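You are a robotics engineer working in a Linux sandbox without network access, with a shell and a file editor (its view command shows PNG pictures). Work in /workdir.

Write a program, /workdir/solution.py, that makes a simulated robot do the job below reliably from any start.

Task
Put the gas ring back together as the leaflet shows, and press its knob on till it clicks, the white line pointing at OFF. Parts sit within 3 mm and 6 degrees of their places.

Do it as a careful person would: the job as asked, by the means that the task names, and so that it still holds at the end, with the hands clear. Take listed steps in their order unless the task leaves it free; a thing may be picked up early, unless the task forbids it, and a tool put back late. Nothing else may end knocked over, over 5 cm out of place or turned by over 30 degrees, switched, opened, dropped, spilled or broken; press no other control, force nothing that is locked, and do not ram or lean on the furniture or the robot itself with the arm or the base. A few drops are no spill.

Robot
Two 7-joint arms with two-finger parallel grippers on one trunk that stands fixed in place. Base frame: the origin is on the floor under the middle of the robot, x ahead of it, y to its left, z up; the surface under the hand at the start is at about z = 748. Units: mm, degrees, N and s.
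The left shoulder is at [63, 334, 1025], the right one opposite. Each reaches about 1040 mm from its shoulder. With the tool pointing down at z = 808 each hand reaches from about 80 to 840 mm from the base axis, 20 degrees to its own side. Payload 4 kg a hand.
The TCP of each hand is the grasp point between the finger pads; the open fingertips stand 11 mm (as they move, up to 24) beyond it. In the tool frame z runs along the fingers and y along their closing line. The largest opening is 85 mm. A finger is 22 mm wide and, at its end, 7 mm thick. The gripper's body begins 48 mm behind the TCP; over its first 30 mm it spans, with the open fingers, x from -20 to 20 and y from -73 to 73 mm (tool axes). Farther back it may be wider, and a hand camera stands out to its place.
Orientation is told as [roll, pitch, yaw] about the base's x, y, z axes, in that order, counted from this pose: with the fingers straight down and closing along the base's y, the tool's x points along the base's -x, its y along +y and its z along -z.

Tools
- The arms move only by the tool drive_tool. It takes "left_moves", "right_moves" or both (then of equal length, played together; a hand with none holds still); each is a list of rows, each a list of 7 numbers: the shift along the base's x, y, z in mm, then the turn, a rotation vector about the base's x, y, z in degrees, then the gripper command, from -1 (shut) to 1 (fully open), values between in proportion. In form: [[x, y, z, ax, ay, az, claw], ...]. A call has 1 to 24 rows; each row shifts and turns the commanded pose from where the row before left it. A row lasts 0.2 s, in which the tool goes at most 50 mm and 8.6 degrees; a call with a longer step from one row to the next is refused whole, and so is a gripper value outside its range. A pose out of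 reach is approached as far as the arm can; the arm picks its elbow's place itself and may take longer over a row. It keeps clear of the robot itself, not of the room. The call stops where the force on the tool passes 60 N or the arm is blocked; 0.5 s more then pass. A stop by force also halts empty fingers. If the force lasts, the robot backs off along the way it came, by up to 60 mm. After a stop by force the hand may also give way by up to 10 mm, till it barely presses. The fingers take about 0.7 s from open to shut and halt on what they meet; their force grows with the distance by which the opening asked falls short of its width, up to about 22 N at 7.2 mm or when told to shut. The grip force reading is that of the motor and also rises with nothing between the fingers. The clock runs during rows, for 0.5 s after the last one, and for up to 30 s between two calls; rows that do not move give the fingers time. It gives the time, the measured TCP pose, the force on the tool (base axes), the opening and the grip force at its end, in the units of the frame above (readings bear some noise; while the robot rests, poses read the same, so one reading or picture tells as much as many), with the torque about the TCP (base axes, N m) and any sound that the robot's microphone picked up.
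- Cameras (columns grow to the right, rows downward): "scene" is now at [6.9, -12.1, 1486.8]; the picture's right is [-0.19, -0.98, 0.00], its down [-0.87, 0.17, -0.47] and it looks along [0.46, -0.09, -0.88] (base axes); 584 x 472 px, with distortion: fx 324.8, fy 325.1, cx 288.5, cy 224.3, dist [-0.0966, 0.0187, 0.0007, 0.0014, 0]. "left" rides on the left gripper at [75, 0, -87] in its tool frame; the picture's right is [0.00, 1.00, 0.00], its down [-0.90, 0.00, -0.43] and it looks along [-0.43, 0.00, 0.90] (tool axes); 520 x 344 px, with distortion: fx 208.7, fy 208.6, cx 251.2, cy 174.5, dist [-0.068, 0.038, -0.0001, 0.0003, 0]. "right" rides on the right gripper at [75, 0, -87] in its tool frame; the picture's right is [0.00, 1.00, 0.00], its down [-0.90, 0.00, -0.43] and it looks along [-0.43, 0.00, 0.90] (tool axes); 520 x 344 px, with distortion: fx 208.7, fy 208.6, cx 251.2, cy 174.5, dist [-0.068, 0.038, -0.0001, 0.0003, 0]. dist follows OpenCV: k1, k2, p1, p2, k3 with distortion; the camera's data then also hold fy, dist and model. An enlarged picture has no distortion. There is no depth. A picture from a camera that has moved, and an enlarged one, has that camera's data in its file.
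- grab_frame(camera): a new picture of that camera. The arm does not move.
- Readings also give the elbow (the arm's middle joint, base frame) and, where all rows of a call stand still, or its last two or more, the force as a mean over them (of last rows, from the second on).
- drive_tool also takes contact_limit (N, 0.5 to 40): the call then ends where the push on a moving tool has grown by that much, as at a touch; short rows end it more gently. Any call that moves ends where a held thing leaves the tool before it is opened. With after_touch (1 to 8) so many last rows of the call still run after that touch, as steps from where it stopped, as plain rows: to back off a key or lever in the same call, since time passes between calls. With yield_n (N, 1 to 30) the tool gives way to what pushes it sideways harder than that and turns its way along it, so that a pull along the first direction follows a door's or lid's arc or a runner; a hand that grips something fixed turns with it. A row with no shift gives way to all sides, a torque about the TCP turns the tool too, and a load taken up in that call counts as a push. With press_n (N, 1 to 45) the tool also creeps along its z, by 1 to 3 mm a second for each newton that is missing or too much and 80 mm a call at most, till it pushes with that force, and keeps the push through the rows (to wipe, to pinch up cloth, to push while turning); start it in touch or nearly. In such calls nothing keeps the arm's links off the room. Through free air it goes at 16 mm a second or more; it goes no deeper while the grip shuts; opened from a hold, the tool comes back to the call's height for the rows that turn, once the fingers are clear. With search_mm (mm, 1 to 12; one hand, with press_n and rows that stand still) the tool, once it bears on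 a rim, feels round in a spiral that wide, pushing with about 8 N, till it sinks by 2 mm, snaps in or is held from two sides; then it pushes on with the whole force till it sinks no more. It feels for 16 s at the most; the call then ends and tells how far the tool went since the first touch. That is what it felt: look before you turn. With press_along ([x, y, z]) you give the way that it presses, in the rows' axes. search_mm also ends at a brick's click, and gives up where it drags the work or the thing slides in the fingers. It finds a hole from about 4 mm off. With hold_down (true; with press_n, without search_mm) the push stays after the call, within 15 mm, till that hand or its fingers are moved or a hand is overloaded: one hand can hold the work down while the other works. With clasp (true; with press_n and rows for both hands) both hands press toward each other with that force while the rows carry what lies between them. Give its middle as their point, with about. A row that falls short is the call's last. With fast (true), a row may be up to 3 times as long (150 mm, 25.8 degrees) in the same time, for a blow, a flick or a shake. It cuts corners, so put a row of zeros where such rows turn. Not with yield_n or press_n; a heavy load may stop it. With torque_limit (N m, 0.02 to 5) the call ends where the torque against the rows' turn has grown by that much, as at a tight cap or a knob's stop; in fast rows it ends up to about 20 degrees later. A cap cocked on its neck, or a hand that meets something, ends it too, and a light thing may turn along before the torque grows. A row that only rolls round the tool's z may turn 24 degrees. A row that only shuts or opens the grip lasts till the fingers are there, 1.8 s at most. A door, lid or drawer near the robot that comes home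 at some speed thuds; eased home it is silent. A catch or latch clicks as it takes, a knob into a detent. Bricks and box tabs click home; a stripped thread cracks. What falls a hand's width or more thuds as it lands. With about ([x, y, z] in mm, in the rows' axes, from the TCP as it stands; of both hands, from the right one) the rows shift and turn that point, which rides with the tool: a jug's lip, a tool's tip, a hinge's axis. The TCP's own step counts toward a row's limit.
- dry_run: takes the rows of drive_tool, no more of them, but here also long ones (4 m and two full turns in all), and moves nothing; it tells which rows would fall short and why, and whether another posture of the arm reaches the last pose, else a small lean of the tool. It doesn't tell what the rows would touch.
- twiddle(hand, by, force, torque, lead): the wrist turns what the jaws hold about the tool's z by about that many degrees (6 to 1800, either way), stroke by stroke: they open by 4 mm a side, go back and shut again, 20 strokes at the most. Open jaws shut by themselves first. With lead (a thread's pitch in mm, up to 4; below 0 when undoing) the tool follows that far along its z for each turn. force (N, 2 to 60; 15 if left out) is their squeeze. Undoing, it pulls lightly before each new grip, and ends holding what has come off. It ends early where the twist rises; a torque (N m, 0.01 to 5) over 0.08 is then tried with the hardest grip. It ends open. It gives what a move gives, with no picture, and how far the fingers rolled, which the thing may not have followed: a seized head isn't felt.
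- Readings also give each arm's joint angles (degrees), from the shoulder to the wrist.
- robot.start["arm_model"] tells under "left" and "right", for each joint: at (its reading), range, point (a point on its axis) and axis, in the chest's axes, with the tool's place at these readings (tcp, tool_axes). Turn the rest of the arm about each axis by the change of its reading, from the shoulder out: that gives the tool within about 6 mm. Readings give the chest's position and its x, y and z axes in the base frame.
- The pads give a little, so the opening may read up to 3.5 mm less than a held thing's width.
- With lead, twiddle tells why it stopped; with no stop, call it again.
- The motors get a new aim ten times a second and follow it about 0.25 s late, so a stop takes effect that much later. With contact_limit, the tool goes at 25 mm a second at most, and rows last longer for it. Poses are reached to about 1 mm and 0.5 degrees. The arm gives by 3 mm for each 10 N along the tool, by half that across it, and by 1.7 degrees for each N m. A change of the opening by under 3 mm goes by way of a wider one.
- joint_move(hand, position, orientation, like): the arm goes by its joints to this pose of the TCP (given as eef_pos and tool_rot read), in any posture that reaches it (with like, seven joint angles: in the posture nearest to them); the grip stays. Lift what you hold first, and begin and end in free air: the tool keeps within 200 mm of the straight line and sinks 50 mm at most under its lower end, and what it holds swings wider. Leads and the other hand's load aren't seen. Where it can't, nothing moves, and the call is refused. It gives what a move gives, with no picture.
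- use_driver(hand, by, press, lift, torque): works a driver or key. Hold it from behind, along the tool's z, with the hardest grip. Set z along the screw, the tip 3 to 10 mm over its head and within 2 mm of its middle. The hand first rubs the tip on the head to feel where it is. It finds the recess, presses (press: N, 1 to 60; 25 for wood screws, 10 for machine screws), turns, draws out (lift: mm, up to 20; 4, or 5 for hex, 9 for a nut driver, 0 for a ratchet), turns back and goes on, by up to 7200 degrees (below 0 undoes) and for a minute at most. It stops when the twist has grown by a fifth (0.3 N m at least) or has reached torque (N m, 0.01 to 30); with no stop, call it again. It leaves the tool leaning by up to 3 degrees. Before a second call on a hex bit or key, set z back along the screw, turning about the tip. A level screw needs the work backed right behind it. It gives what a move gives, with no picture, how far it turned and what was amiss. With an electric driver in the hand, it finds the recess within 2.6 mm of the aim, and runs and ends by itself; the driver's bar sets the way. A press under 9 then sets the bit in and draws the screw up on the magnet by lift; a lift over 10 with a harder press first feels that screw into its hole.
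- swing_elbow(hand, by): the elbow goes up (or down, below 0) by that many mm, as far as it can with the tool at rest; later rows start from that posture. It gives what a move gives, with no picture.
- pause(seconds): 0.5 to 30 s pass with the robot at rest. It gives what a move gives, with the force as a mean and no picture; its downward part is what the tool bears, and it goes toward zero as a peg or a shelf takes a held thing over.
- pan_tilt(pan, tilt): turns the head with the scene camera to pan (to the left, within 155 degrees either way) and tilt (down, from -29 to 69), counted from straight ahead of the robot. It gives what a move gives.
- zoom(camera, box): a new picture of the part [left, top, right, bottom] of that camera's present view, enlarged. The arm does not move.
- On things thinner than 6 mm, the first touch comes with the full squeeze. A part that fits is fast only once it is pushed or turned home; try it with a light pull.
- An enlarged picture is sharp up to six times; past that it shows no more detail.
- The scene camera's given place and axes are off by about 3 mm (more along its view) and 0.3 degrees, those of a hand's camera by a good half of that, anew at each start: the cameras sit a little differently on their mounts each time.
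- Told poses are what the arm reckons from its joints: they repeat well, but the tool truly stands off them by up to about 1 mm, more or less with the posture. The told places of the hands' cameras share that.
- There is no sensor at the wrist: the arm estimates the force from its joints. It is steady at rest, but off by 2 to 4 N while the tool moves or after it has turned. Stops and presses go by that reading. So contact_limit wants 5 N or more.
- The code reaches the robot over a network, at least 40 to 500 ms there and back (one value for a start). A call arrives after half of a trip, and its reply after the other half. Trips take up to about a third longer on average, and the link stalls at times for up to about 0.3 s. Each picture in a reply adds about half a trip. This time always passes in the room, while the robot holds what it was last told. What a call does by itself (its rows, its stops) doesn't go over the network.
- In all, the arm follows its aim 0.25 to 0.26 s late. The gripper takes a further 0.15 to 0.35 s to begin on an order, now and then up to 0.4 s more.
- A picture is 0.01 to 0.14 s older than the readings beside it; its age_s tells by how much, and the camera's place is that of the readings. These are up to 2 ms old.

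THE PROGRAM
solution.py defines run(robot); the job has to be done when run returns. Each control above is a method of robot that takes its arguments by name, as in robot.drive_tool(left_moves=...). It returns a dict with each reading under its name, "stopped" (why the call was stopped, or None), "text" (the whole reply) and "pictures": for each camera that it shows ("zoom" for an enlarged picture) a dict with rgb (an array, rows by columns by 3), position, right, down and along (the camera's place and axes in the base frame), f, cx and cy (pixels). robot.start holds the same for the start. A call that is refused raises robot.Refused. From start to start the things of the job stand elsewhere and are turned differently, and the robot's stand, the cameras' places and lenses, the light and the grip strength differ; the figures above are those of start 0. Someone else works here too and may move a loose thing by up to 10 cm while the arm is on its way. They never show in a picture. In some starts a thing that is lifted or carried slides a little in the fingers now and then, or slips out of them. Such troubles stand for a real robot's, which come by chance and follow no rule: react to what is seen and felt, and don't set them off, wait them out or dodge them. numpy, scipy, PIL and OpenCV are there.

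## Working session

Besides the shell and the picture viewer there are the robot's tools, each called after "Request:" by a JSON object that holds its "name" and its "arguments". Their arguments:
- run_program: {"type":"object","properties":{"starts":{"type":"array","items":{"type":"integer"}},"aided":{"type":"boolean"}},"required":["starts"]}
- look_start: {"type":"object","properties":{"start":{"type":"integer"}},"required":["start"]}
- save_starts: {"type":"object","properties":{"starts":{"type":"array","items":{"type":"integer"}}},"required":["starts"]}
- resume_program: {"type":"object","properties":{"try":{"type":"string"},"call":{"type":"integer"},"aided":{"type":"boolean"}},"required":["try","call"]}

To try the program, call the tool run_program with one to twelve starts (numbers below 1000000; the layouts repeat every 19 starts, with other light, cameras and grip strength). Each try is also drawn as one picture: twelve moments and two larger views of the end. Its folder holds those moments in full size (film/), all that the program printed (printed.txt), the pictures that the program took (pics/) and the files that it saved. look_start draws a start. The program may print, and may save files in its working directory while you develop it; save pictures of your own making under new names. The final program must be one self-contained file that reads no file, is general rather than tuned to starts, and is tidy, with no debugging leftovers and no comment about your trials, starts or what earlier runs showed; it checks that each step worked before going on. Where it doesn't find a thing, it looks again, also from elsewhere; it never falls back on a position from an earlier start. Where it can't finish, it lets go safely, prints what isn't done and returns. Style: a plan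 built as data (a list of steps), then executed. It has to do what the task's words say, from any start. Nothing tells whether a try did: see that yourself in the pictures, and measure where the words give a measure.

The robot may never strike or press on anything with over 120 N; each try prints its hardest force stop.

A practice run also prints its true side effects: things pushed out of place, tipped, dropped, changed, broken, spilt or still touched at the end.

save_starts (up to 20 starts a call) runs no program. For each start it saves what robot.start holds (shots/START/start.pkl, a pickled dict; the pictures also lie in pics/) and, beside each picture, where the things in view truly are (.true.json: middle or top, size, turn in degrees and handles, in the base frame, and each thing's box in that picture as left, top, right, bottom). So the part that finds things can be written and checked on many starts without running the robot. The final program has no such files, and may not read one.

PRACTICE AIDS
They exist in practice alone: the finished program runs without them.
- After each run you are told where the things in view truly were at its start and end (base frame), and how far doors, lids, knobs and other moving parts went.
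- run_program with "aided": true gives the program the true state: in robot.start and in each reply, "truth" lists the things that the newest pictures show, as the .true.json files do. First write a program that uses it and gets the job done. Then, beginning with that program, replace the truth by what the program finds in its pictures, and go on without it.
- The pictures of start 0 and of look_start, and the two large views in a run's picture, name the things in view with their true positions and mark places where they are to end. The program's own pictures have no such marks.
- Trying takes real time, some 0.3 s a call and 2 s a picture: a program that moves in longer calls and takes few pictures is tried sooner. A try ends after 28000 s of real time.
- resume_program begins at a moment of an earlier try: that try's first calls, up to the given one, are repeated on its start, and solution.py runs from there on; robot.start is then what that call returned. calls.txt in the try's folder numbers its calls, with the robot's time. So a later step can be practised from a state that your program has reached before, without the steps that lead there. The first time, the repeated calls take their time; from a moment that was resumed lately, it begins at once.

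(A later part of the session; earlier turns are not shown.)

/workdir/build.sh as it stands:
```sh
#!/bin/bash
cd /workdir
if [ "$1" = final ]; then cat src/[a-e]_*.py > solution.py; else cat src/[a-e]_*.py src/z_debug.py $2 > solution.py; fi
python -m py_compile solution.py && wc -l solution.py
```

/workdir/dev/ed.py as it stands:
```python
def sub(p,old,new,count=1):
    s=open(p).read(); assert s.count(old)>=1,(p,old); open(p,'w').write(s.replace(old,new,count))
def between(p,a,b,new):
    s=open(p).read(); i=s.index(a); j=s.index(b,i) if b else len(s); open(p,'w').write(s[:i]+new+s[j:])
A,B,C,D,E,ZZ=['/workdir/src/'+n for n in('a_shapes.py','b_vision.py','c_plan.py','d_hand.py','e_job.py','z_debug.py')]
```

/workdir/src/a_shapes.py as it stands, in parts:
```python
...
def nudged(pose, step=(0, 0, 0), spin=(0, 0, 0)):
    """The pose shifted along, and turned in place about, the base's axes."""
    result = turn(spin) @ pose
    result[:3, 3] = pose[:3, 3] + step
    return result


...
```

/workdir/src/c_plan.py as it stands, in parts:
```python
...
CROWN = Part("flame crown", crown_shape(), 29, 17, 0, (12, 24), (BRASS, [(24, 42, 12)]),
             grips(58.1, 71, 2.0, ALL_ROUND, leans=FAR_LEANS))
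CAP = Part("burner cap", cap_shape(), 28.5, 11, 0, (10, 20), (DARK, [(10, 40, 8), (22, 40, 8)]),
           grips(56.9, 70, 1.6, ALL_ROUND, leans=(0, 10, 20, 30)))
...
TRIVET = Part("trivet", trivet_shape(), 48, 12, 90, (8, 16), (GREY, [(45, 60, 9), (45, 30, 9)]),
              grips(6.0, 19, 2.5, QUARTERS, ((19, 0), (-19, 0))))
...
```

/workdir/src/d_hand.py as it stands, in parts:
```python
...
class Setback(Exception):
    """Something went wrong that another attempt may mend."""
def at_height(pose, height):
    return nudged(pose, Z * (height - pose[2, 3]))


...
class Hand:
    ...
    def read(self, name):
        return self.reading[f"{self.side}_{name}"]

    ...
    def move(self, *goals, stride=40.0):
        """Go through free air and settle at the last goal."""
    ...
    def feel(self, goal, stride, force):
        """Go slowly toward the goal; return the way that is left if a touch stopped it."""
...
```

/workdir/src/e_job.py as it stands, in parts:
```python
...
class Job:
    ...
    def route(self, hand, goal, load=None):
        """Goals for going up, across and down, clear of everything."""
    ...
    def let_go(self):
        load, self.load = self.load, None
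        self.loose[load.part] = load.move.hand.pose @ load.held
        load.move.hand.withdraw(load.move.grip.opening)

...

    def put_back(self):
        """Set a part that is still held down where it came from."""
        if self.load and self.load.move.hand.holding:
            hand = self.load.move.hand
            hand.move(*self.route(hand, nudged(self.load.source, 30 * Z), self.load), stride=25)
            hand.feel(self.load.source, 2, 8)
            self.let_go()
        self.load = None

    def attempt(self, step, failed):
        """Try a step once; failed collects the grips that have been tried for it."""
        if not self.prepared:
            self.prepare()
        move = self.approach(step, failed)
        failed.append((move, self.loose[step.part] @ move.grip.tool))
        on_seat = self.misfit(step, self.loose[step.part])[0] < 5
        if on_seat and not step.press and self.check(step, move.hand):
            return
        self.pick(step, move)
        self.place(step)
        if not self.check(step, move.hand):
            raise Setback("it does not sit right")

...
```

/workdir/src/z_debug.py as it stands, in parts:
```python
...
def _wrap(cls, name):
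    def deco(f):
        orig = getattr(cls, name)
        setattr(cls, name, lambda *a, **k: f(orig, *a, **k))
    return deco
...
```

View /workdir/runs/027_start61/film.png

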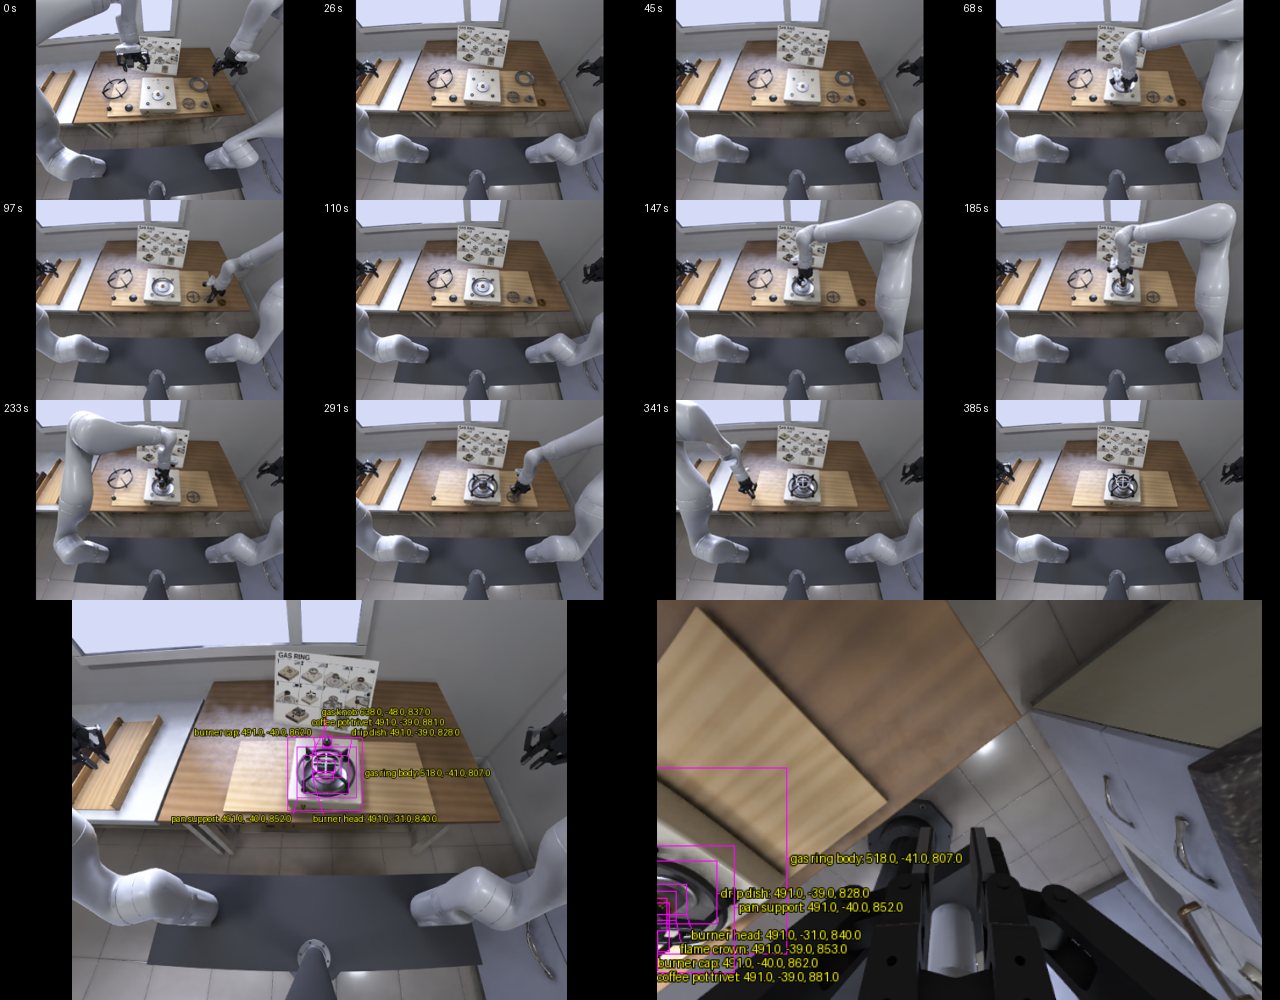

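Request:
{"name": "run_program", "arguments": {"starts": [78,79,80,81,82,83,84,85,86,87,88,89]}}

```text
start 78: the program ran to its end; ended at 294 s after 241 calls; force stops 0; side effects: none; picture: runs/028_start78/film.png
truly, at the start (base frame, mm): gas ring body middle [496.0, 59.0, 807.0], turned -89.0 degrees; drip dish middle [573.0, -175.0, 767.0], turned -89.0 degrees; burner head middle [453.0, -328.0, 769.0], turned -177.0 degrees; flame crown middle [365.0, -299.0, 768.0], turned 8.0 degrees; burner cap middle [334.0, 416.0, 766.0], turned -180.0 degrees; pan support middle [546.0, 357.0, 791.0], turned 170.0 degrees; coffee pot trivet middle [402.0, -150.0, 766.0], turned -89.0 degrees; gas knob middle [381.0, 338.0, 774.0], turned 117.0 degrees; beech pastry board middle [494.0, 59.0, 754.0], turned -89.0 degrees
truly, at the end (base frame, mm): gas ring body middle [496.0, 59.0, 807.0], turned -89.0 degrees; drip dish middle [523.0, 60.0, 828.0], turned -59.0 degrees; burner head middle [523.0, 52.0, 840.0], turned -89.0 degrees; flame crown middle [523.0, 60.0, 853.0], turned 54.0 degrees; burner cap middle [523.0, 60.0, 862.0], turned 1.0 degrees; pan support middle [523.0, 60.0, 852.0], turned -179.0 degrees; coffee pot trivet middle [523.0, 60.0, 881.0], turned -89.0 degrees; gas knob middle [376.0, 57.0, 837.0], turned -89.0 degrees
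The gas ring is put together.

start 79: the program ran to its end; ended at 293 s after 239 calls; force stops 0; side effects: none; picture: runs/028_start79/film.png
truly, at the start (base frame, mm): gas ring body middle [531.0, 72.0, 807.0], turned -91.0 degrees; drip dish middle [602.0, -164.0, 767.0], turned -91.0 degrees; burner head middle [496.0, -341.0, 759.0], turned 130.0 degrees; flame crown middle [360.0, -284.0, 768.0], turned -162.0 degrees; burner cap middle [419.0, 250.0, 765.0], turned 25.0 degrees; pan support middle [584.0, 331.0, 791.0], turned -91.0 degrees; coffee pot trivet middle [432.0, -135.0, 766.0], turned -91.0 degrees; gas knob middle [413.0, 397.0, 774.0], turned -14.0 degrees; beech pastry board middle [529.0, 72.0, 754.0], turned -91.0 degrees; gas ring leaflet middle [871.0, 97.0, 881.0], turned -82.0 degrees
truly, at the end (base frame, mm): gas ring body middle [531.0, 72.0, 807.0], turned -91.0 degrees; drip dish middle [559.0, 72.0, 828.0], turned -62.0 degrees; burner head middle [559.0, 63.0, 840.0], turned -91.0 degrees; burner cap middle [559.0, 72.0, 862.0], turned 40.0 degrees; pan support middle [558.0, 72.0, 852.0], turned -90.0 degrees; coffee pot trivet middle [558.0, 72.0, 881.0], turned -91.0 degrees; gas knob middle [411.0, 73.0, 837.0], turned -90.0 degrees
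The gas ring is put together.

start 80: the program ran to its end; ended at 301 s after 258 calls; force stops 0; side effects: none; picture: runs/028_start80/film.png
truly, at the start (base frame, mm): gas ring body middle [518.0, -41.0, 807.0], turned 87.0 degrees; drip dish middle [621.0, -387.0, 767.0], turned 76.0 degrees; burner head middle [426.0, -374.0, 771.0], turned 101.0 degrees; flame crown middle [406.0, -479.0, 756.0], turned -105.0 degrees; burner cap middle [434.0, 174.0, 766.0], turned 83.0 degrees; pan support middle [614.0, 297.0, 785.0], turned -99.0 degrees; coffee pot trivet middle [444.0, -263.0, 766.0], turned -91.0 degrees; gas knob middle [434.0, 317.0, 774.0], turned -70.0 degrees; beech pastry board middle [542.0, -57.0, 754.0], turned -91.0 degrees
truly, at the end (base frame, mm): gas ring body middle [518.0, -41.0, 807.0], turned 87.0 degrees; drip dish middle [491.0, -39.0, 828.0], turned 117.0 degrees; burner head middle [491.0, -31.0, 840.0], turned 87.0 degrees; flame crown middle [490.0, -40.0, 853.0], turned 41.0 degrees; burner cap middle [491.0, -39.0, 862.0], turned 65.0 degrees; pan support middle [491.0, -40.0, 852.0], turned -93.0 degrees; coffee pot trivet middle [491.0, -40.0, 881.0], turned -93.0 degrees; gas knob middle [638.0, -48.0, 837.0], turned 87.0 degrees
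trivet: it slipped out of the fingers
The gas ring is put together.

start 81: the program ran to its end; ended at 299 s after 251 calls; force stops 0; side effects: none; picture: runs/028_start81/film.png
truly, at the start (base frame, mm): gas ring body middle [481.0, 122.0, 807.0], turned -90.0 degrees; drip dish middle [572.0, -133.0, 767.0], turned -16.0 degrees; burner head middle [394.0, -192.0, 771.0], turned -94.0 degrees; flame crown middle [346.0, -286.0, 756.0], turned 121.0 degrees; burner cap middle [361.0, 353.0, 766.0], turned -81.0 degrees; pan support middle [532.0, 382.0, 791.0], turned -90.0 degrees; coffee pot trivet middle [384.0, -86.0, 766.0], turned -90.0 degrees; gas knob middle [359.0, 450.0, 774.0], turned 54.0 degrees; beech pastry board middle [479.0, 122.0, 754.0], turned -90.0 degrees
truly, at the end (base frame, mm): gas ring body middle [481.0, 122.0, 807.0], turned -90.0 degrees; drip dish middle [509.0, 121.0, 828.0], turned 13.0 degrees; burner head middle [508.0, 113.0, 840.0], turned -91.0 degrees; burner cap middle [508.0, 122.0, 862.0], turned -111.0 degrees; pan support middle [508.0, 122.0, 852.0], turned -90.0 degrees; coffee pot trivet middle [508.0, 122.0, 881.0], turned 0.0 degrees; gas knob middle [361.0, 123.0, 837.0], turned -90.0 degrees
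flame crown: it slipped out of the fingers
The gas ring is put together.

start 82: the program ran to its end; ended at 260 s after 239 calls; force stops 0; side effects: none; picture: runs/028_start82/film.png
truly, at the start (base frame, mm): gas ring body middle [479.0, 137.0, 807.0], turned -90.0 degrees; drip dish middle [552.0, -98.0, 767.0], turned -90.0 degrees; burner head middle [450.0, -281.0, 759.0], turned 157.0 degrees; flame crown middle [347.0, -267.0, 763.0], turned 111.0 degrees; burner cap middle [322.0, 311.0, 766.0], turned 163.0 degrees; pan support middle [552.0, 471.0, 785.0], turned -173.0 degrees; coffee pot trivet middle [382.0, -71.0, 766.0], turned -90.0 degrees; gas knob middle [382.0, 508.0, 774.0], turned -72.0 degrees; beech pastry board middle [477.0, 137.0, 754.0], turned -90.0 degrees; gas ring leaflet middle [827.0, 112.0, 881.0], turned -82.0 degrees
truly, at the end (base frame, mm): gas ring body middle [479.0, 137.0, 807.0], turned -90.0 degrees; drip dish middle [506.0, 136.0, 828.0], turned -75.0 degrees; burner head middle [507.0, 129.0, 840.0], turned -90.0 degrees; burner cap middle [507.0, 137.0, 862.0], turned 103.0 degrees; pan support middle [506.0, 137.0, 852.0], turned -180.0 degrees; coffee pot trivet middle [507.0, 137.0, 881.0], turned 0.0 degrees; gas knob middle [359.0, 137.0, 837.0], turned -90.0 degrees
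The gas ring is put together.

start 83: the program ran to its end; ended at 292 s after 236 calls; force stops 0; side effects: none; picture: runs/028_start83/film.png
truly, at the start (base frame, mm): gas ring body middle [604.0, 1.0, 807.0], turned -90.0 degrees; drip dish middle [676.0, -234.0, 767.0], turned -90.0 degrees; burner head middle [562.0, -426.0, 759.0], turned -123.0 degrees; flame crown middle [437.0, -390.0, 764.0], turned -171.0 degrees; burner cap middle [474.0, 243.0, 766.0], turned 43.0 degrees; pan support middle [654.0, 261.0, 791.0], turned -90.0 degrees; coffee pot trivet middle [506.0, -207.0, 766.0], turned -90.0 degrees; gas knob middle [484.0, 400.0, 767.0], turned -179.0 degrees; beech pastry board middle [602.0, 1.0, 754.0], turned -90.0 degrees
truly, at the end (base frame, mm): gas ring body middle [604.0, 1.0, 807.0], turned -90.0 degrees; drip dish middle [630.0, 2.0, 828.0], turned -77.0 degrees; burner head middle [631.0, -7.0, 840.0], turned -90.0 degrees; flame crown middle [631.0, 1.0, 853.0], turned -126.0 degrees; burner cap middle [631.0, 1.0, 862.0], turned 28.0 degrees; pan support middle [630.0, 1.0, 852.0], turned -90.0 degrees; coffee pot trivet middle [630.0, 0.0, 881.0], turned -90.0 degrees; gas knob middle [484.0, 1.0, 837.0], turned -90.0 degrees
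The gas ring is put together.

start 84: the program ran to its end; ended at 260 s after 239 calls; force stops 0; side effects: none; picture: runs/028_start84/film.png
truly, at the start (base frame, mm): gas ring body middle [606.0, 41.0, 807.0], turned -90.0 degrees; drip dish middle [678.0, -194.0, 767.0], turned -90.0 degrees; burner head middle [490.0, -273.0, 771.0], turned 57.0 degrees; flame crown middle [510.0, -377.0, 756.0], turned -42.0 degrees; burner cap middle [449.0, 287.0, 766.0], turned -8.0 degrees; pan support middle [657.0, 301.0, 791.0], turned -90.0 degrees; coffee pot trivet middle [508.0, -166.0, 766.0], turned -90.0 degrees; gas knob middle [424.0, 356.0, 769.0], turned -98.0 degrees; beech pastry board middle [604.0, 41.0, 754.0], turned -90.0 degrees
truly, at the end (base frame, mm): gas ring body middle [606.0, 41.0, 807.0], turned -90.0 degrees; drip dish middle [632.0, 41.0, 828.0], turned -77.0 degrees; burner head middle [632.0, 33.0, 840.0], turned -90.0 degrees; flame crown middle [632.0, 41.0, 853.0], turned 77.0 degrees; burner cap middle [633.0, 42.0, 862.0], turned -38.0 degrees; pan support middle [632.0, 41.0, 852.0], turned -90.0 degrees; coffee pot trivet middle [632.0, 41.0, 881.0], turned 0.0 degrees; gas knob middle [486.0, 42.0, 837.0], turned -90.0 degrees
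The gas ring is put together.

start 85: the program ran to its end; ended at 367 s after 272 calls; force stops 0; side effects: none; picture: runs/028_start85/film.png
truly, at the start (base frame, mm): gas ring body middle [590.0, 55.0, 807.0], turned -89.0 degrees; drip dish middle [669.0, -178.0, 767.0], turned -89.0 degrees; burner head middle [472.0, -255.0, 771.0], turned 90.0 degrees; flame crown middle [426.0, -150.0, 768.0], turned 133.0 degrees; burner cap middle [433.0, 269.0, 766.0], turned 176.0 degrees; pan support middle [619.0, 408.0, 791.0], turned -31.0 degrees; coffee pot trivet middle [520.0, -363.0, 761.0], turned 90.0 degrees; gas knob middle [438.0, 357.0, 774.0], turned 69.0 degrees; beech pastry board middle [588.0, 55.0, 754.0], turned -89.0 degrees
truly, at the end (base frame, mm): gas ring body middle [590.0, 55.0, 807.0], turned -89.0 degrees; drip dish middle [617.0, 56.0, 828.0], turned -73.0 degrees; burner head middle [618.0, 48.0, 840.0], turned -88.0 degrees; flame crown middle [618.0, 56.0, 853.0], turned 150.0 degrees; burner cap middle [618.0, 56.0, 862.0], turned 147.0 degrees; pan support middle [618.0, 56.0, 852.0], turned 2.0 degrees; coffee pot trivet middle [617.0, 56.0, 881.0], turned 92.0 degrees; gas knob middle [470.0, 52.0, 837.0], turned -89.0 degrees
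pan support: it slipped out of the fingers
The gas ring is put together.

start 86: the program ran to its end; ended at 402 s after 300 calls; force stops 0; side effects: none; picture: runs/028_start86/film.png
truly, at the start (base frame, mm): gas ring body middle [503.0, 6.0, 807.0], turned -91.0 degrees; drip dish middle [573.0, -230.0, 767.0], turned -91.0 degrees; burner head middle [524.0, -380.0, 771.0], turned -62.0 degrees; flame crown middle [341.0, -396.0, 763.0], turned -4.0 degrees; burner cap middle [402.0, 243.0, 766.0], turned 25.0 degrees; pan support middle [557.0, 265.0, 791.0], turned -91.0 degrees; coffee pot trivet middle [381.0, -210.0, 766.0], turned -174.0 degrees; gas knob middle [354.0, 375.0, 774.0], turned 41.0 degrees; beech pastry board middle [501.0, 6.0, 754.0], turned -91.0 degrees; gas ring leaflet middle [837.0, -20.0, 881.0], turned -85.0 degrees
truly, at the end (base frame, mm): gas ring body middle [503.0, 6.0, 807.0], turned -91.0 degrees; drip dish middle [530.0, 7.0, 828.0], turned -65.0 degrees; burner head middle [530.0, -2.0, 840.0], turned -91.0 degrees; burner cap middle [531.0, 6.0, 862.0], turned -22.0 degrees; pan support middle [531.0, 5.0, 852.0], turned -91.0 degrees; coffee pot trivet middle [531.0, 5.0, 881.0], turned -91.0 degrees; gas knob middle [383.0, 7.0, 837.0], turned -91.0 degrees
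flame crown: it slipped out of the fingers
burner cap: it slipped out of the fingers
burner cap: it slipped out of the fingers
The gas ring is put together.

start 87: the program ran to its end; ended at 393 s after 270 calls; force stops 0; side effects: none; picture: runs/028_start87/film.png
truly, at the start (base frame, mm): gas ring body middle [498.0, 3.0, 807.0], turned -92.0 degrees; drip dish middle [564.0, -234.0, 767.0], turned -92.0 degrees; burner head middle [329.0, -410.0, 759.0], turned -27.0 degrees; flame crown middle [402.0, -304.0, 768.0], turned -155.0 degrees; burner cap middle [360.0, 298.0, 765.0], turned -6.0 degrees; pan support middle [555.0, 262.0, 791.0], turned -92.0 degrees; coffee pot trivet middle [372.0, -186.0, 766.0], turned -10.0 degrees; gas knob middle [373.0, 381.0, 774.0], turned -122.0 degrees; beech pastry board middle [496.0, 3.0, 754.0], turned -92.0 degrees; gas ring leaflet middle [823.0, 46.0, 881.0], turned -95.0 degrees
truly, at the end (base frame, mm): gas ring body middle [498.0, 3.0, 807.0], turned -92.0 degrees; drip dish middle [524.0, 3.0, 828.0], turned -65.0 degrees; burner head middle [525.0, -7.0, 840.0], turned -91.0 degrees; flame crown middle [524.0, 2.0, 853.0], turned -66.0 degrees; burner cap middle [524.0, 2.0, 862.0], turned -38.0 degrees; pan support middle [524.0, 2.0, 852.0], turned -92.0 degrees; coffee pot trivet middle [525.0, 2.0, 881.0], turned 88.0 degrees; gas knob middle [378.0, 7.0, 837.0], turned -91.0 degrees
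pan support: it is not where it was
The gas ring is put together.

start 88: the program ran to its end; ended at 307 s after 268 calls; force stops 0; side effects: none; picture: runs/028_start88/film.png
truly, at the start (base frame, mm): gas ring body middle [383.0, 71.0, 807.0], turned -90.0 degrees; drip dish middle [496.0, -257.0, 767.0], turned 12.0 degrees; burner head middle [322.0, -345.0, 759.0], turned 131.0 degrees; flame crown middle [225.0, -312.0, 766.0], turned -75.0 degrees; burner cap middle [247.0, 245.0, 766.0], turned 87.0 degrees; pan support middle [444.0, 360.0, 791.0], turned -92.0 degrees; coffee pot trivet middle [239.0, -142.0, 766.0], turned -51.0 degrees; gas knob middle [255.0, 410.0, 774.0], turned 123.0 degrees; gas ring leaflet middle [682.0, 144.0, 881.0], turned -91.0 degrees; beech pastry board middle [381.0, 71.0, 754.0], turned -90.0 degrees
truly, at the end (base frame, mm): gas ring body middle [383.0, 71.0, 807.0], turned -90.0 degrees; drip dish middle [411.0, 71.0, 828.0], turned 41.0 degrees; burner head middle [410.0, 64.0, 840.0], turned -90.0 degrees; flame crown middle [410.0, 72.0, 853.0], turned -61.0 degrees; burner cap middle [410.0, 72.0, 862.0], turned 71.0 degrees; pan support middle [410.0, 71.0, 852.0], turned -90.0 degrees; coffee pot trivet middle [411.0, 72.0, 881.0], turned 0.0 degrees; gas knob middle [263.0, 72.0, 837.0], turned -90.0 degrees
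knob: it slipped out of the fingers
The gas ring is put together.

start 89: the program ran to its end; ended at 283 s after 223 calls; force stops 0; side effects: none; picture: runs/028_start89/film.png
truly, at the start (base frame, mm): gas ring body middle [509.0, 131.0, 807.0], turned -94.0 degrees; drip dish middle [615.0, -95.0, 767.0], turned -90.0 degrees; burner head middle [519.0, -288.0, 759.0], turned -78.0 degrees; flame crown middle [426.0, -198.0, 768.0], turned 86.0 degrees; burner cap middle [397.0, 358.0, 765.0], turned 102.0 degrees; pan support middle [590.0, 446.0, 791.0], turned 107.0 degrees; coffee pot trivet middle [445.0, -68.0, 766.0], turned -90.0 degrees; gas knob middle [374.0, 456.0, 774.0], turned -160.0 degrees; beech pastry board middle [540.0, 140.0, 754.0], turned -90.0 degrees
truly, at the end (base frame, mm): gas ring body middle [509.0, 131.0, 807.0], turned -94.0 degrees; drip dish middle [535.0, 129.0, 828.0], turned -63.0 degrees; burner head middle [536.0, 122.0, 840.0], turned -94.0 degrees; flame crown middle [536.0, 130.0, 853.0], turned 68.0 degrees; burner cap middle [537.0, 130.0, 862.0], turned 53.0 degrees; pan support middle [536.0, 130.0, 852.0], turned 86.0 degrees; coffee pot trivet middle [537.0, 130.0, 881.0], turned -4.0 degrees; gas knob middle [389.0, 139.0, 837.0], turned -94.0 degrees
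The gas ring is put together.
```

```bash
cd /workdir; for s in 78 79 80 81 82 83 84 85 86 87 88 89; do echo -n "$s: "; grep -o "'heard': [^}]*" runs/028_start$s/log.txt | sort | uniq -c | tr '\n' ';' | cut -c1-200; echo; done; for r in runs/02[78]_*; do grep -B2 "SETBACK" $r/log.txt | grep -v "^--" | cut -c1-150 | sed "s|^|${r:5} |" | grep -v " see "; done; head -5 runs/028_start88/calls.txt | cut -c1-200
```

```text
78:       1 'heard': 'snap';

79:       1 'heard': 'snap';

80:       1 'heard': 'snap';

81:       1 'heard': 'snap';

82:       1 'heard': 'snap';

83:       1 'heard': 'snap';

84:       1 'heard': 'snap';

85:       1 'heard': 'snap';

86:       1 'heard': 'snap';

87:       1 'heard': 'snap';

88:       1 'heard': 'snap';

89:       1 'heard': 'snap';

027_start61 [ 100.1] r 1  at [ 428.45 -381.44  784.57] err [ 0.67 -0.09  0.35] [0.02 0.03 0.18] F [-0.4, 1.8, 1.7] w 55.9 q [-25, 36, -22, 119, 26, 30, 39] tw 64 
027_start61 [ 100.1] SETBACK it slipped out of the fingers
027_start69 [ 196.8] r 1  at [245.99 246.18 782.56] err [-0.53  1.43 -0.03] [-0.1  -0.13  0.1 ] F [0.4, -0.2, 0.4] w 56.0 q [54, 62, -40, 67, 40, 64, -21] tw 2 el
027_start69 [ 198.1] r 3  at [245.69 246.58 803.46] err [-0.83  1.83  0.87] [-0.01 -0.15  0.1 ] F [-0.6, 0.2, -1.3] w 56.0 q [54, 60, -41, 66, 39, 66, -20] tw 2 e
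027_start69 [ 198.1] SETBACK it slipped out of the fingers
027_start71 [  68.7] r 1  at [ 439.38 -208.15  791.26] err [-0.42 -0.07 -0.38] [ 0.2  -0.16 -0.12] F [-0.3, -0.7, -0.9] w 4.0 q [-12, 43, -44, 115, 48, 40, 12] tw
027_start71 [  70.2] r 3  at [ 439.78 -207.35  811.86] err [-0.02  0.73  0.22] [ 0.2  -0.16 -0.12] F [0.4, 0.8, -2.7] w 4.0 q [-13, 41, -46, 114, 45, 43, 15] tw 5
027_start71 [  70.2] SETBACK it slipped out of the fingers
027_start72 [  50.4] r 1  at [ 449.17 -295.8   792.65] err [ 0.38 -0.13  0.64] [ 0.15 -0.14 -0.2 ] F [-2.7, -1.2, 0.2] w 3.3 q [2, 34, -4, 116, 3, 30, 52] tw 54 e
027_start72 [  51.7] r 3  at [ 449.37 -295.7   813.25] err [ 0.58 -0.03  1.24] [ 0.1  -0.23 -0.2 ] F [-1.7, -0.2, -1.3] w 0.0 q [2, 32, -4, 115, 3, 33, 52] tw 54 
027_start72 [  51.7] SETBACK it slipped out of the fingers
027_start72 [ 279.1] r 1  at [ 322.15 -369.04  787.74] err [ 1.35 -0.33 -1.33] [-0.12  0.09  0.05] F [0.3, 0.1, -0.1] w 5.9 q [9, 31, 20, 131, -14, 30, 32] tw 15 
027_start72 [ 280.4] r 3  at [ 322.35 -369.24  808.94] err [ 1.55 -0.53 -0.13] [-0.12  0.09  0.05] F [0.6, 1.0, -3.4] w 5.9 q [11, 28, 21, 130, -11, 34, 30] tw 15
027_start72 [ 280.4] SETBACK it slipped out of the fingers
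027_start76 [ 236.2] r 2  at [227.13 189.49 832.44] err [-0.14 -0.65  0.42] [ 0.11 -0.04 -0.13] F [0.2, 0.5, 0.5] w 26.1 q [77, 44, 10, 82, -9, 54, -115] tw -122 
027_start76 [ 236.2] SETBACK it is not where it was
028_start80 [ 200.3] r 1  at [ 425.45 -263.94  789.27] err [ 0.15 -0.07  0.36] [ 0.03 -0.16  0.23] F [-0.8, 0.7, 0.4] w 5.9 q [0, 34, -13, 120, 14, 27, -24] tw -1
028_start80 [ 201.5] r 3  at [ 425.65 -263.74  808.97] err [0.35 0.13 0.06] [ 0.13 -0.16  0.13] F [0.5, 1.8, -4.1] w 5.9 q [-1, 31, -14, 119, 12, 30, -23] tw -11 
028_start80 [ 201.5] SETBACK it slipped out of the fingers
028_start81 [ 122.1] l 1  at [ 346.45 -283.1   771.95] err [ 0.45 -0.21  1.03] [ 0.04 -0.06 -0.3 ] F [0.9, -4.1, 2.1] w 57.2 q [51, 62, -27, 62, 25, 52, 13] tw -2
028_start81 [ 123.3] l 3  at [ 346.65 -282.4   790.95] err [0.65 0.49 0.03] [ 0.14 -0.06 -0.3 ] F [0.1, -0.2, -2.2] w 57.2 q [51, 61, -28, 61, 24, 54, 14] tw -27 
028_start81 [ 123.3] SETBACK it slipped out of the fingers
028_start85 [ 208.8] l 1  at [601.54 474.32 819.17] err [ 0.1  -0.61  0.82] [-0.06 -0.09  0.24] F [0.7, 1.7, -0.4] w 68.9 q [-18, 47, -5, 79, 5, 54, -3] tw -0 elb
028_start85 [ 210.2] l 3  at [601.34 474.32 838.87] err [-0.1  -0.61  0.52] [-0.28 -0.04  0.14] F [-0.2, 0.5, -1.7] w 67.7 q [-18, 46, -6, 78, 4, 57, -3] tw -0 el
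028_start85 [ 210.2] SETBACK it slipped out of the fingers
028_start86 [ 133.1] r 1  at [ 341.63 -399.44  776.74] err [ 0.82 -0.5  -0.09] [ 0.22 -0.26  0.05] F [0.4, -0.9, -1.5] w 57.6 q [-33, 33, -8, 131, -20, 24, -45] t
028_start86 [ 134.4] r 3  at [ 341.53 -399.64  796.84] err [ 0.72 -0.7   0.01] [ 0.22 -0.26  0.15] F [-0.4, -1.2, -4.1] w 57.6 q [-33, 30, -7, 130, -19, 28, -46] 
028_start86 [ 134.4] SETBACK it slipped out of the fingers
028_start86 [ 198.0] l 1 {'contact_limit': 10} at [401.26 244.28 780.55] err [-0.49  0.68 -0.69] [-0.32 -0.1  -0.1 ] F [0.1, -0.1, 0.0] w 70.5 q [16, 33, 3, 124, 
028_start86 [ 200.0] l 1  at [400.96 244.28 780.75] err [-0.79  0.68 -0.49] [-0.1  -0.06 -0.1 ] F [-0.4, 0.2, -0.4] w 56.8 q [17, 33, 4, 124, -5, 24, 6] tw -0 elb
028_start86 [ 200.0] SETBACK it slipped out of the fingers
028_start86 [ 229.6] l 1  at [401.95 244.   781.3 ] err [ 0.02 -0.24  0.43] [ 0.02  0.05 -0.1 ] F [-1.3, 0.4, 0.9] w 56.8 q [17, 33, 4, 124, -6, 24, 7] tw -0 elb 
028_start86 [ 229.6] SETBACK it slipped out of the fingers
028_start87 [ 242.1] l 3  at [508.99 311.51 847.57] err [ 0.55  0.1  -0.43] [-0.21  0.19 -0.05] F [-1.1, 0.6, 1.3] w 85.2 q [-7, 34, -14, 102, 11, 46, -55] tw 46 
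028_start87 [ 242.1] SETBACK it is not where it was
028_start88 [ 238.5] l 1  at [259.09 411.05 800.47] err [ 0.02 -0.1   0.3 ] [ 0.03 -0.05  0.08] F [1.2, 0.1, 1.8] w 11.2 q [-15, 25, 12, 139, -14, 27, 7] tw 9 elb
028_start88 [ 239.7] l 3  at [258.69 410.95 819.87] err [-0.38 -0.2  -0.3 ] [ 0.09 -0.13  0.08] F [0.1, -0.1, -1.0] w 11.2 q [-14, 21, 14, 138, -12, 32, 5] tw 9 e
028_start88 [ 239.7] SETBACK it slipped out of the fingers
1 0.1 s dry_run
2 5.5 s drive_tool
3 7.7 s drive_tool
4 7.7 s dry_run
5 13.1 s drive_tool
```

```bash
cd /workdir && python - <<'E'
exec(open('/workdir/dev/ed.py').read())
between(E,'    def put_back(self):','    def attempt(self','''    def put_back(self):
        """Set a part that is still held down where it came from, else on what lies below it."""
        if self.load and self.load.move.hand.holding:
            hand, source = self.load.move.hand, self.load.source
            with suppress(Setback):
                hand.move(*self.route(hand, nudged(source, 30 * Z), self.load), stride=25)
            if hand.holding:
                hand.feel(at_height(hand.aim, source[2, 3]), 2, 8)
                self.let_go()
        self.load = None

''')
E
sed -n '/def put_back/,/def carry_out/p' src/e_job.py; cat > dev/inject2.py <<'E'

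_C = {}
@_wrap(Job, 'line_up')
def _(o, self, step):
    k = _C[step.part.name] = _C.get(step.part.name, 0) + 1
    if step.part in (CROWN, TRIVET) and k == 1: raise Setback('injected')
    return o(self, step)
@_wrap(Job, 'route')
def _(o, self, hand, goal, load=None):
    caller = _sys._getframe(2).f_code.co_name
    if load and load.part is CAP and not _C.get('blocked', 0) > 1:
        _C['blocked'] = _C.get('blocked', 0) + 1
        raise Setback('injected block in ' + caller)
    return o(self, hand, goal, load)
E
./build.sh dev dev/inject2.py
```

```text
    def put_back(self):
        """Set a part that is still held down where it came from, else on what lies below it."""
        if self.load and self.load.move.hand.holding:
            hand, source = self.load.move.hand, self.load.source
            with suppress(Setback):
                hand.move(*self.route(hand, nudged(source, 30 * Z), self.load), stride=25)
            if hand.holding:
                hand.feel(at_height(hand.aim, source[2, 3]), 2, 8)
                self.let_go()
        self.load = None

    def attempt(self, step, failed):
        """Try a step once; failed collects the grips that have been tried for it."""
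        if not self.prepared:
            self.prepare()
        move = self.approach(step, failed)
        failed.append((move, self.loose[step.part] @ move.grip.tool))
        on_seat = self.misfit(step, self.loose[step.part])[0] < 5
        if on_seat and not step.press and self.check(step, move.hand):
            return
        self.pick(step, move)
        self.place(step)
        if not self.check(step, move.hand):
            raise Setback("it does not sit right")

    def carry_out(self, step):
1662 solution.py
```

Request:
{"name": "run_program", "arguments": {"starts": [78,83]}}

```text
start 78: the program ran to its end; ended at 423 s after 352 calls; force stops 0; side effects: none; picture: runs/029_start78/film.png
truly, at the start (base frame, mm): gas ring body middle [496.0, 59.0, 807.0], turned -89.0 degrees; drip dish middle [573.0, -175.0, 767.0], turned -89.0 degrees; burner head middle [453.0, -328.0, 769.0], turned -177.0 degrees; flame crown middle [365.0, -299.0, 768.0], turned 8.0 degrees; burner cap middle [334.0, 416.0, 766.0], turned -180.0 degrees; pan support middle [546.0, 357.0, 791.0], turned 170.0 degrees; coffee pot trivet middle [402.0, -150.0, 766.0], turned -89.0 degrees; gas knob middle [381.0, 338.0, 774.0], turned 117.0 degrees; beech pastry board middle [494.0, 59.0, 754.0], turned -89.0 degrees
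truly, at the end (base frame, mm): gas ring body middle [496.0, 59.0, 807.0], turned -89.0 degrees; drip dish middle [522.0, 59.0, 828.0], turned -61.0 degrees; burner head middle [524.0, 52.0, 840.0], turned -89.0 degrees; flame crown middle [523.0, 60.0, 853.0], turned 55.0 degrees; burner cap middle [523.0, 60.0, 862.0], turned 0.0 degrees; pan support middle [523.0, 59.0, 852.0], turned -179.0 degrees; coffee pot trivet middle [523.0, 60.0, 881.0], turned 1.0 degrees; gas knob middle [376.0, 57.0, 837.0], turned -89.0 degrees
flame crown: injected
burner cap: injected block in place
trivet: injected
The gas ring is put together.

start 83: the program ran to its end; ended at 409 s after 330 calls; force stops 0; side effects: none; picture: runs/029_start83/film.png
truly, at the start (base frame, mm): gas ring body middle [604.0, 1.0, 807.0], turned -90.0 degrees; drip dish middle [676.0, -234.0, 767.0], turned -90.0 degrees; burner head middle [562.0, -426.0, 759.0], turned -123.0 degrees; flame crown middle [437.0, -390.0, 764.0], turned -171.0 degrees; burner cap middle [474.0, 243.0, 766.0], turned 43.0 degrees; pan support middle [654.0, 261.0, 791.0], turned -90.0 degrees; coffee pot trivet middle [506.0, -207.0, 766.0], turned -90.0 degrees; gas knob middle [484.0, 400.0, 767.0], turned -179.0 degrees; beech pastry board middle [602.0, 1.0, 754.0], turned -90.0 degrees
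truly, at the end (base frame, mm): gas ring body middle [604.0, 1.0, 807.0], turned -90.0 degrees; drip dish middle [630.0, 1.0, 828.0], turned -77.0 degrees; burner head middle [631.0, -7.0, 840.0], turned -90.0 degrees; flame crown middle [631.0, 1.0, 853.0], turned -65.0 degrees; burner cap middle [631.0, 2.0, 862.0], turned 27.0 degrees; pan support middle [630.0, 1.0, 852.0], turned -90.0 degrees; coffee pot trivet middle [631.0, 1.0, 881.0], turned -89.0 degrees; gas knob middle [484.0, 1.0, 837.0], turned -90.0 degrees
flame crown: injected
burner cap: injected block in place
trivet: injected
The gas ring is put together.
```

```bash
cd /workdir && ./build.sh final && python - <<'E'
import ast,re,collections
src=open('/workdir/solution.py').read(); tree=ast.parse(src)
names=collections.Counter(re.findall(r'[A-Za-z_][A-Za-z_0-9]*',src))
for n in ast.walk(tree):
    if isinstance(n,(ast.FunctionDef,ast.ClassDef)) and names[n.name]<2: print('unused def',n.name)
    if isinstance(n,ast.FunctionDef):
        used={m.id for m in ast.walk(n) if isinstance(m,ast.Name) and isinstance(m.ctx,ast.Load)}
        for a in n.args.args:
            if a.arg not in used and a.arg!='self': print('unused arg',n.name,a.arg)
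        for m in ast.walk(n):
            if isinstance(m,ast.Name) and isinstance(m.ctx,ast.Store) and m.id not in used and m.id!='_': print('unused var',n.name,m.id)
for n in tree.body:
    if isinstance(n,ast.Assign):
        for m in ast.walk(n.targets[0]):
            if isinstance(m,ast.Name) and names[m.id]<2: print('unused const',m.id)
    if isinstance(n,(ast.Import,ast.ImportFrom)):
        for a in n.names:
            if names[a.asname or a.name]<2: print('unused import',a.name)
attrs=collections.Counter(m.attr for m in ast.walk(tree) if isinstance(m,ast.Attribute) and isinstance(m.ctx,ast.Load))
for m in ast.walk(tree):
    if isinstance(m,ast.Attribute) and isinstance(m.ctx,ast.Store) and not attrs[m.attr]: print('unused attr',m.attr)
L=src.split('\n'); print('max len',max(map(len,L)),'over 100:',sum(len(l)>100 for l in L))
E
grep -n -i "open(\|pickle\|truth\|trial\|debug\|start [0-9]\|print(\|aided\|sleep" solution.py; awk 'length>100{print FILENAME":"FNR": "$0}' src/[a-e]*.py
```

```text
1571 solution.py
unused def run
max len 106 over 100: 19
1549:                print(f"{step.part.name}: {setback}")
1560:            print(setback)
1571:    print("Not done: " + ", ".join(missing) if missing else "The gas ring is put together.")
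src/a_shapes.py:163:             return np.maximum(np.minimum(first, second), 0), np.minimum(np.maximum(first, second), 1)
src/a_shapes.py:356:     shape.rounded_block((-length, -half, shoulder - 2), (length, half, height), rounding, (14, 4, 7))
src/b_vision.py:59:                 strength * np.maximum(np.cos(angle - k * np.pi / 4), 0), np.ones((2, 2))), (0, 0), 0.8)
src/b_vision.py:82:         xx, xy, yy, light = cv2.remap(self.gradients, spots, None, cv2.INTER_LINEAR).transpose(2, 0, 1)
src/b_vision.py:89:         ways = ways[1:-1] + 0.25 * peak * (before - after) / np.minimum(before - 2 * here + after, -1e-9)
src/b_vision.py:130:             pull = stiffness * np.concatenate(difference(start, pose)) + 1.25 * rate.T @ (trust * ways)
src/b_vision.py:133:             pose, points, tangents = motion @ pose, apply(motion, points), tangents @ motion[:3, :3].T
src/b_vision.py:136:     confirmed, total = (np.linalg.det(normals.T * share @ normals) for share in (weights * sure, weights))
src/c_plan.py:46:         return apply(pose, np.vstack([ring - Z * margin / 2, ring + Z * (self.height + margin / 2)]))
src/c_plan.py:109:         poses = [fit(self.shape, nudged(found.pose @ top, spin=turn_between(axis, other)) @ inv(top),
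src/d_hand.py:107:             self.clicked |= any(sound in str(self.reading.get("heard")) for sound in ("snap", "click"))
src/e_job.py:141:         board = search(BOARD, shift(x, y, TABLE_Z + BOARD_HEIGHT), centred(20, 1), (150, 150), 5, cover)
src/e_job.py:151:         tiles = [self.scene(lattice((x - depth, x + depth), (y + side - 260, y + side + 260), [TABLE_Z]))
src/e_job.py:178:                 found.match -= 0.15 * sum(missed is part and norm((found.pose[:3, 3] - place)[:2]) < 30
src/e_job.py:212:         poses = [self.body] + scan(assembly, [self.body], offsets, view, 2.0, cover, keep=int(reach > 0))
src/e_job.py:217:         excess = error - np.clip(error, -ARM_ERROR, ARM_ERROR)       # pictures tell depth least well
src/e_job.py:296:             points = apply(tool, np.vstack([gripper_points(grip.width), gripper_points(grip.opening)]))
src/e_job.py:301:             ends = {angle: self.seat(step, angle) @ shift(z=grip.gap) @ grip.tool for angle in turns}
src/e_job.py:316:             if any(hand is move.hand and norm(difference(tool, other)[1]) < 14 for hand, other in tried):
```

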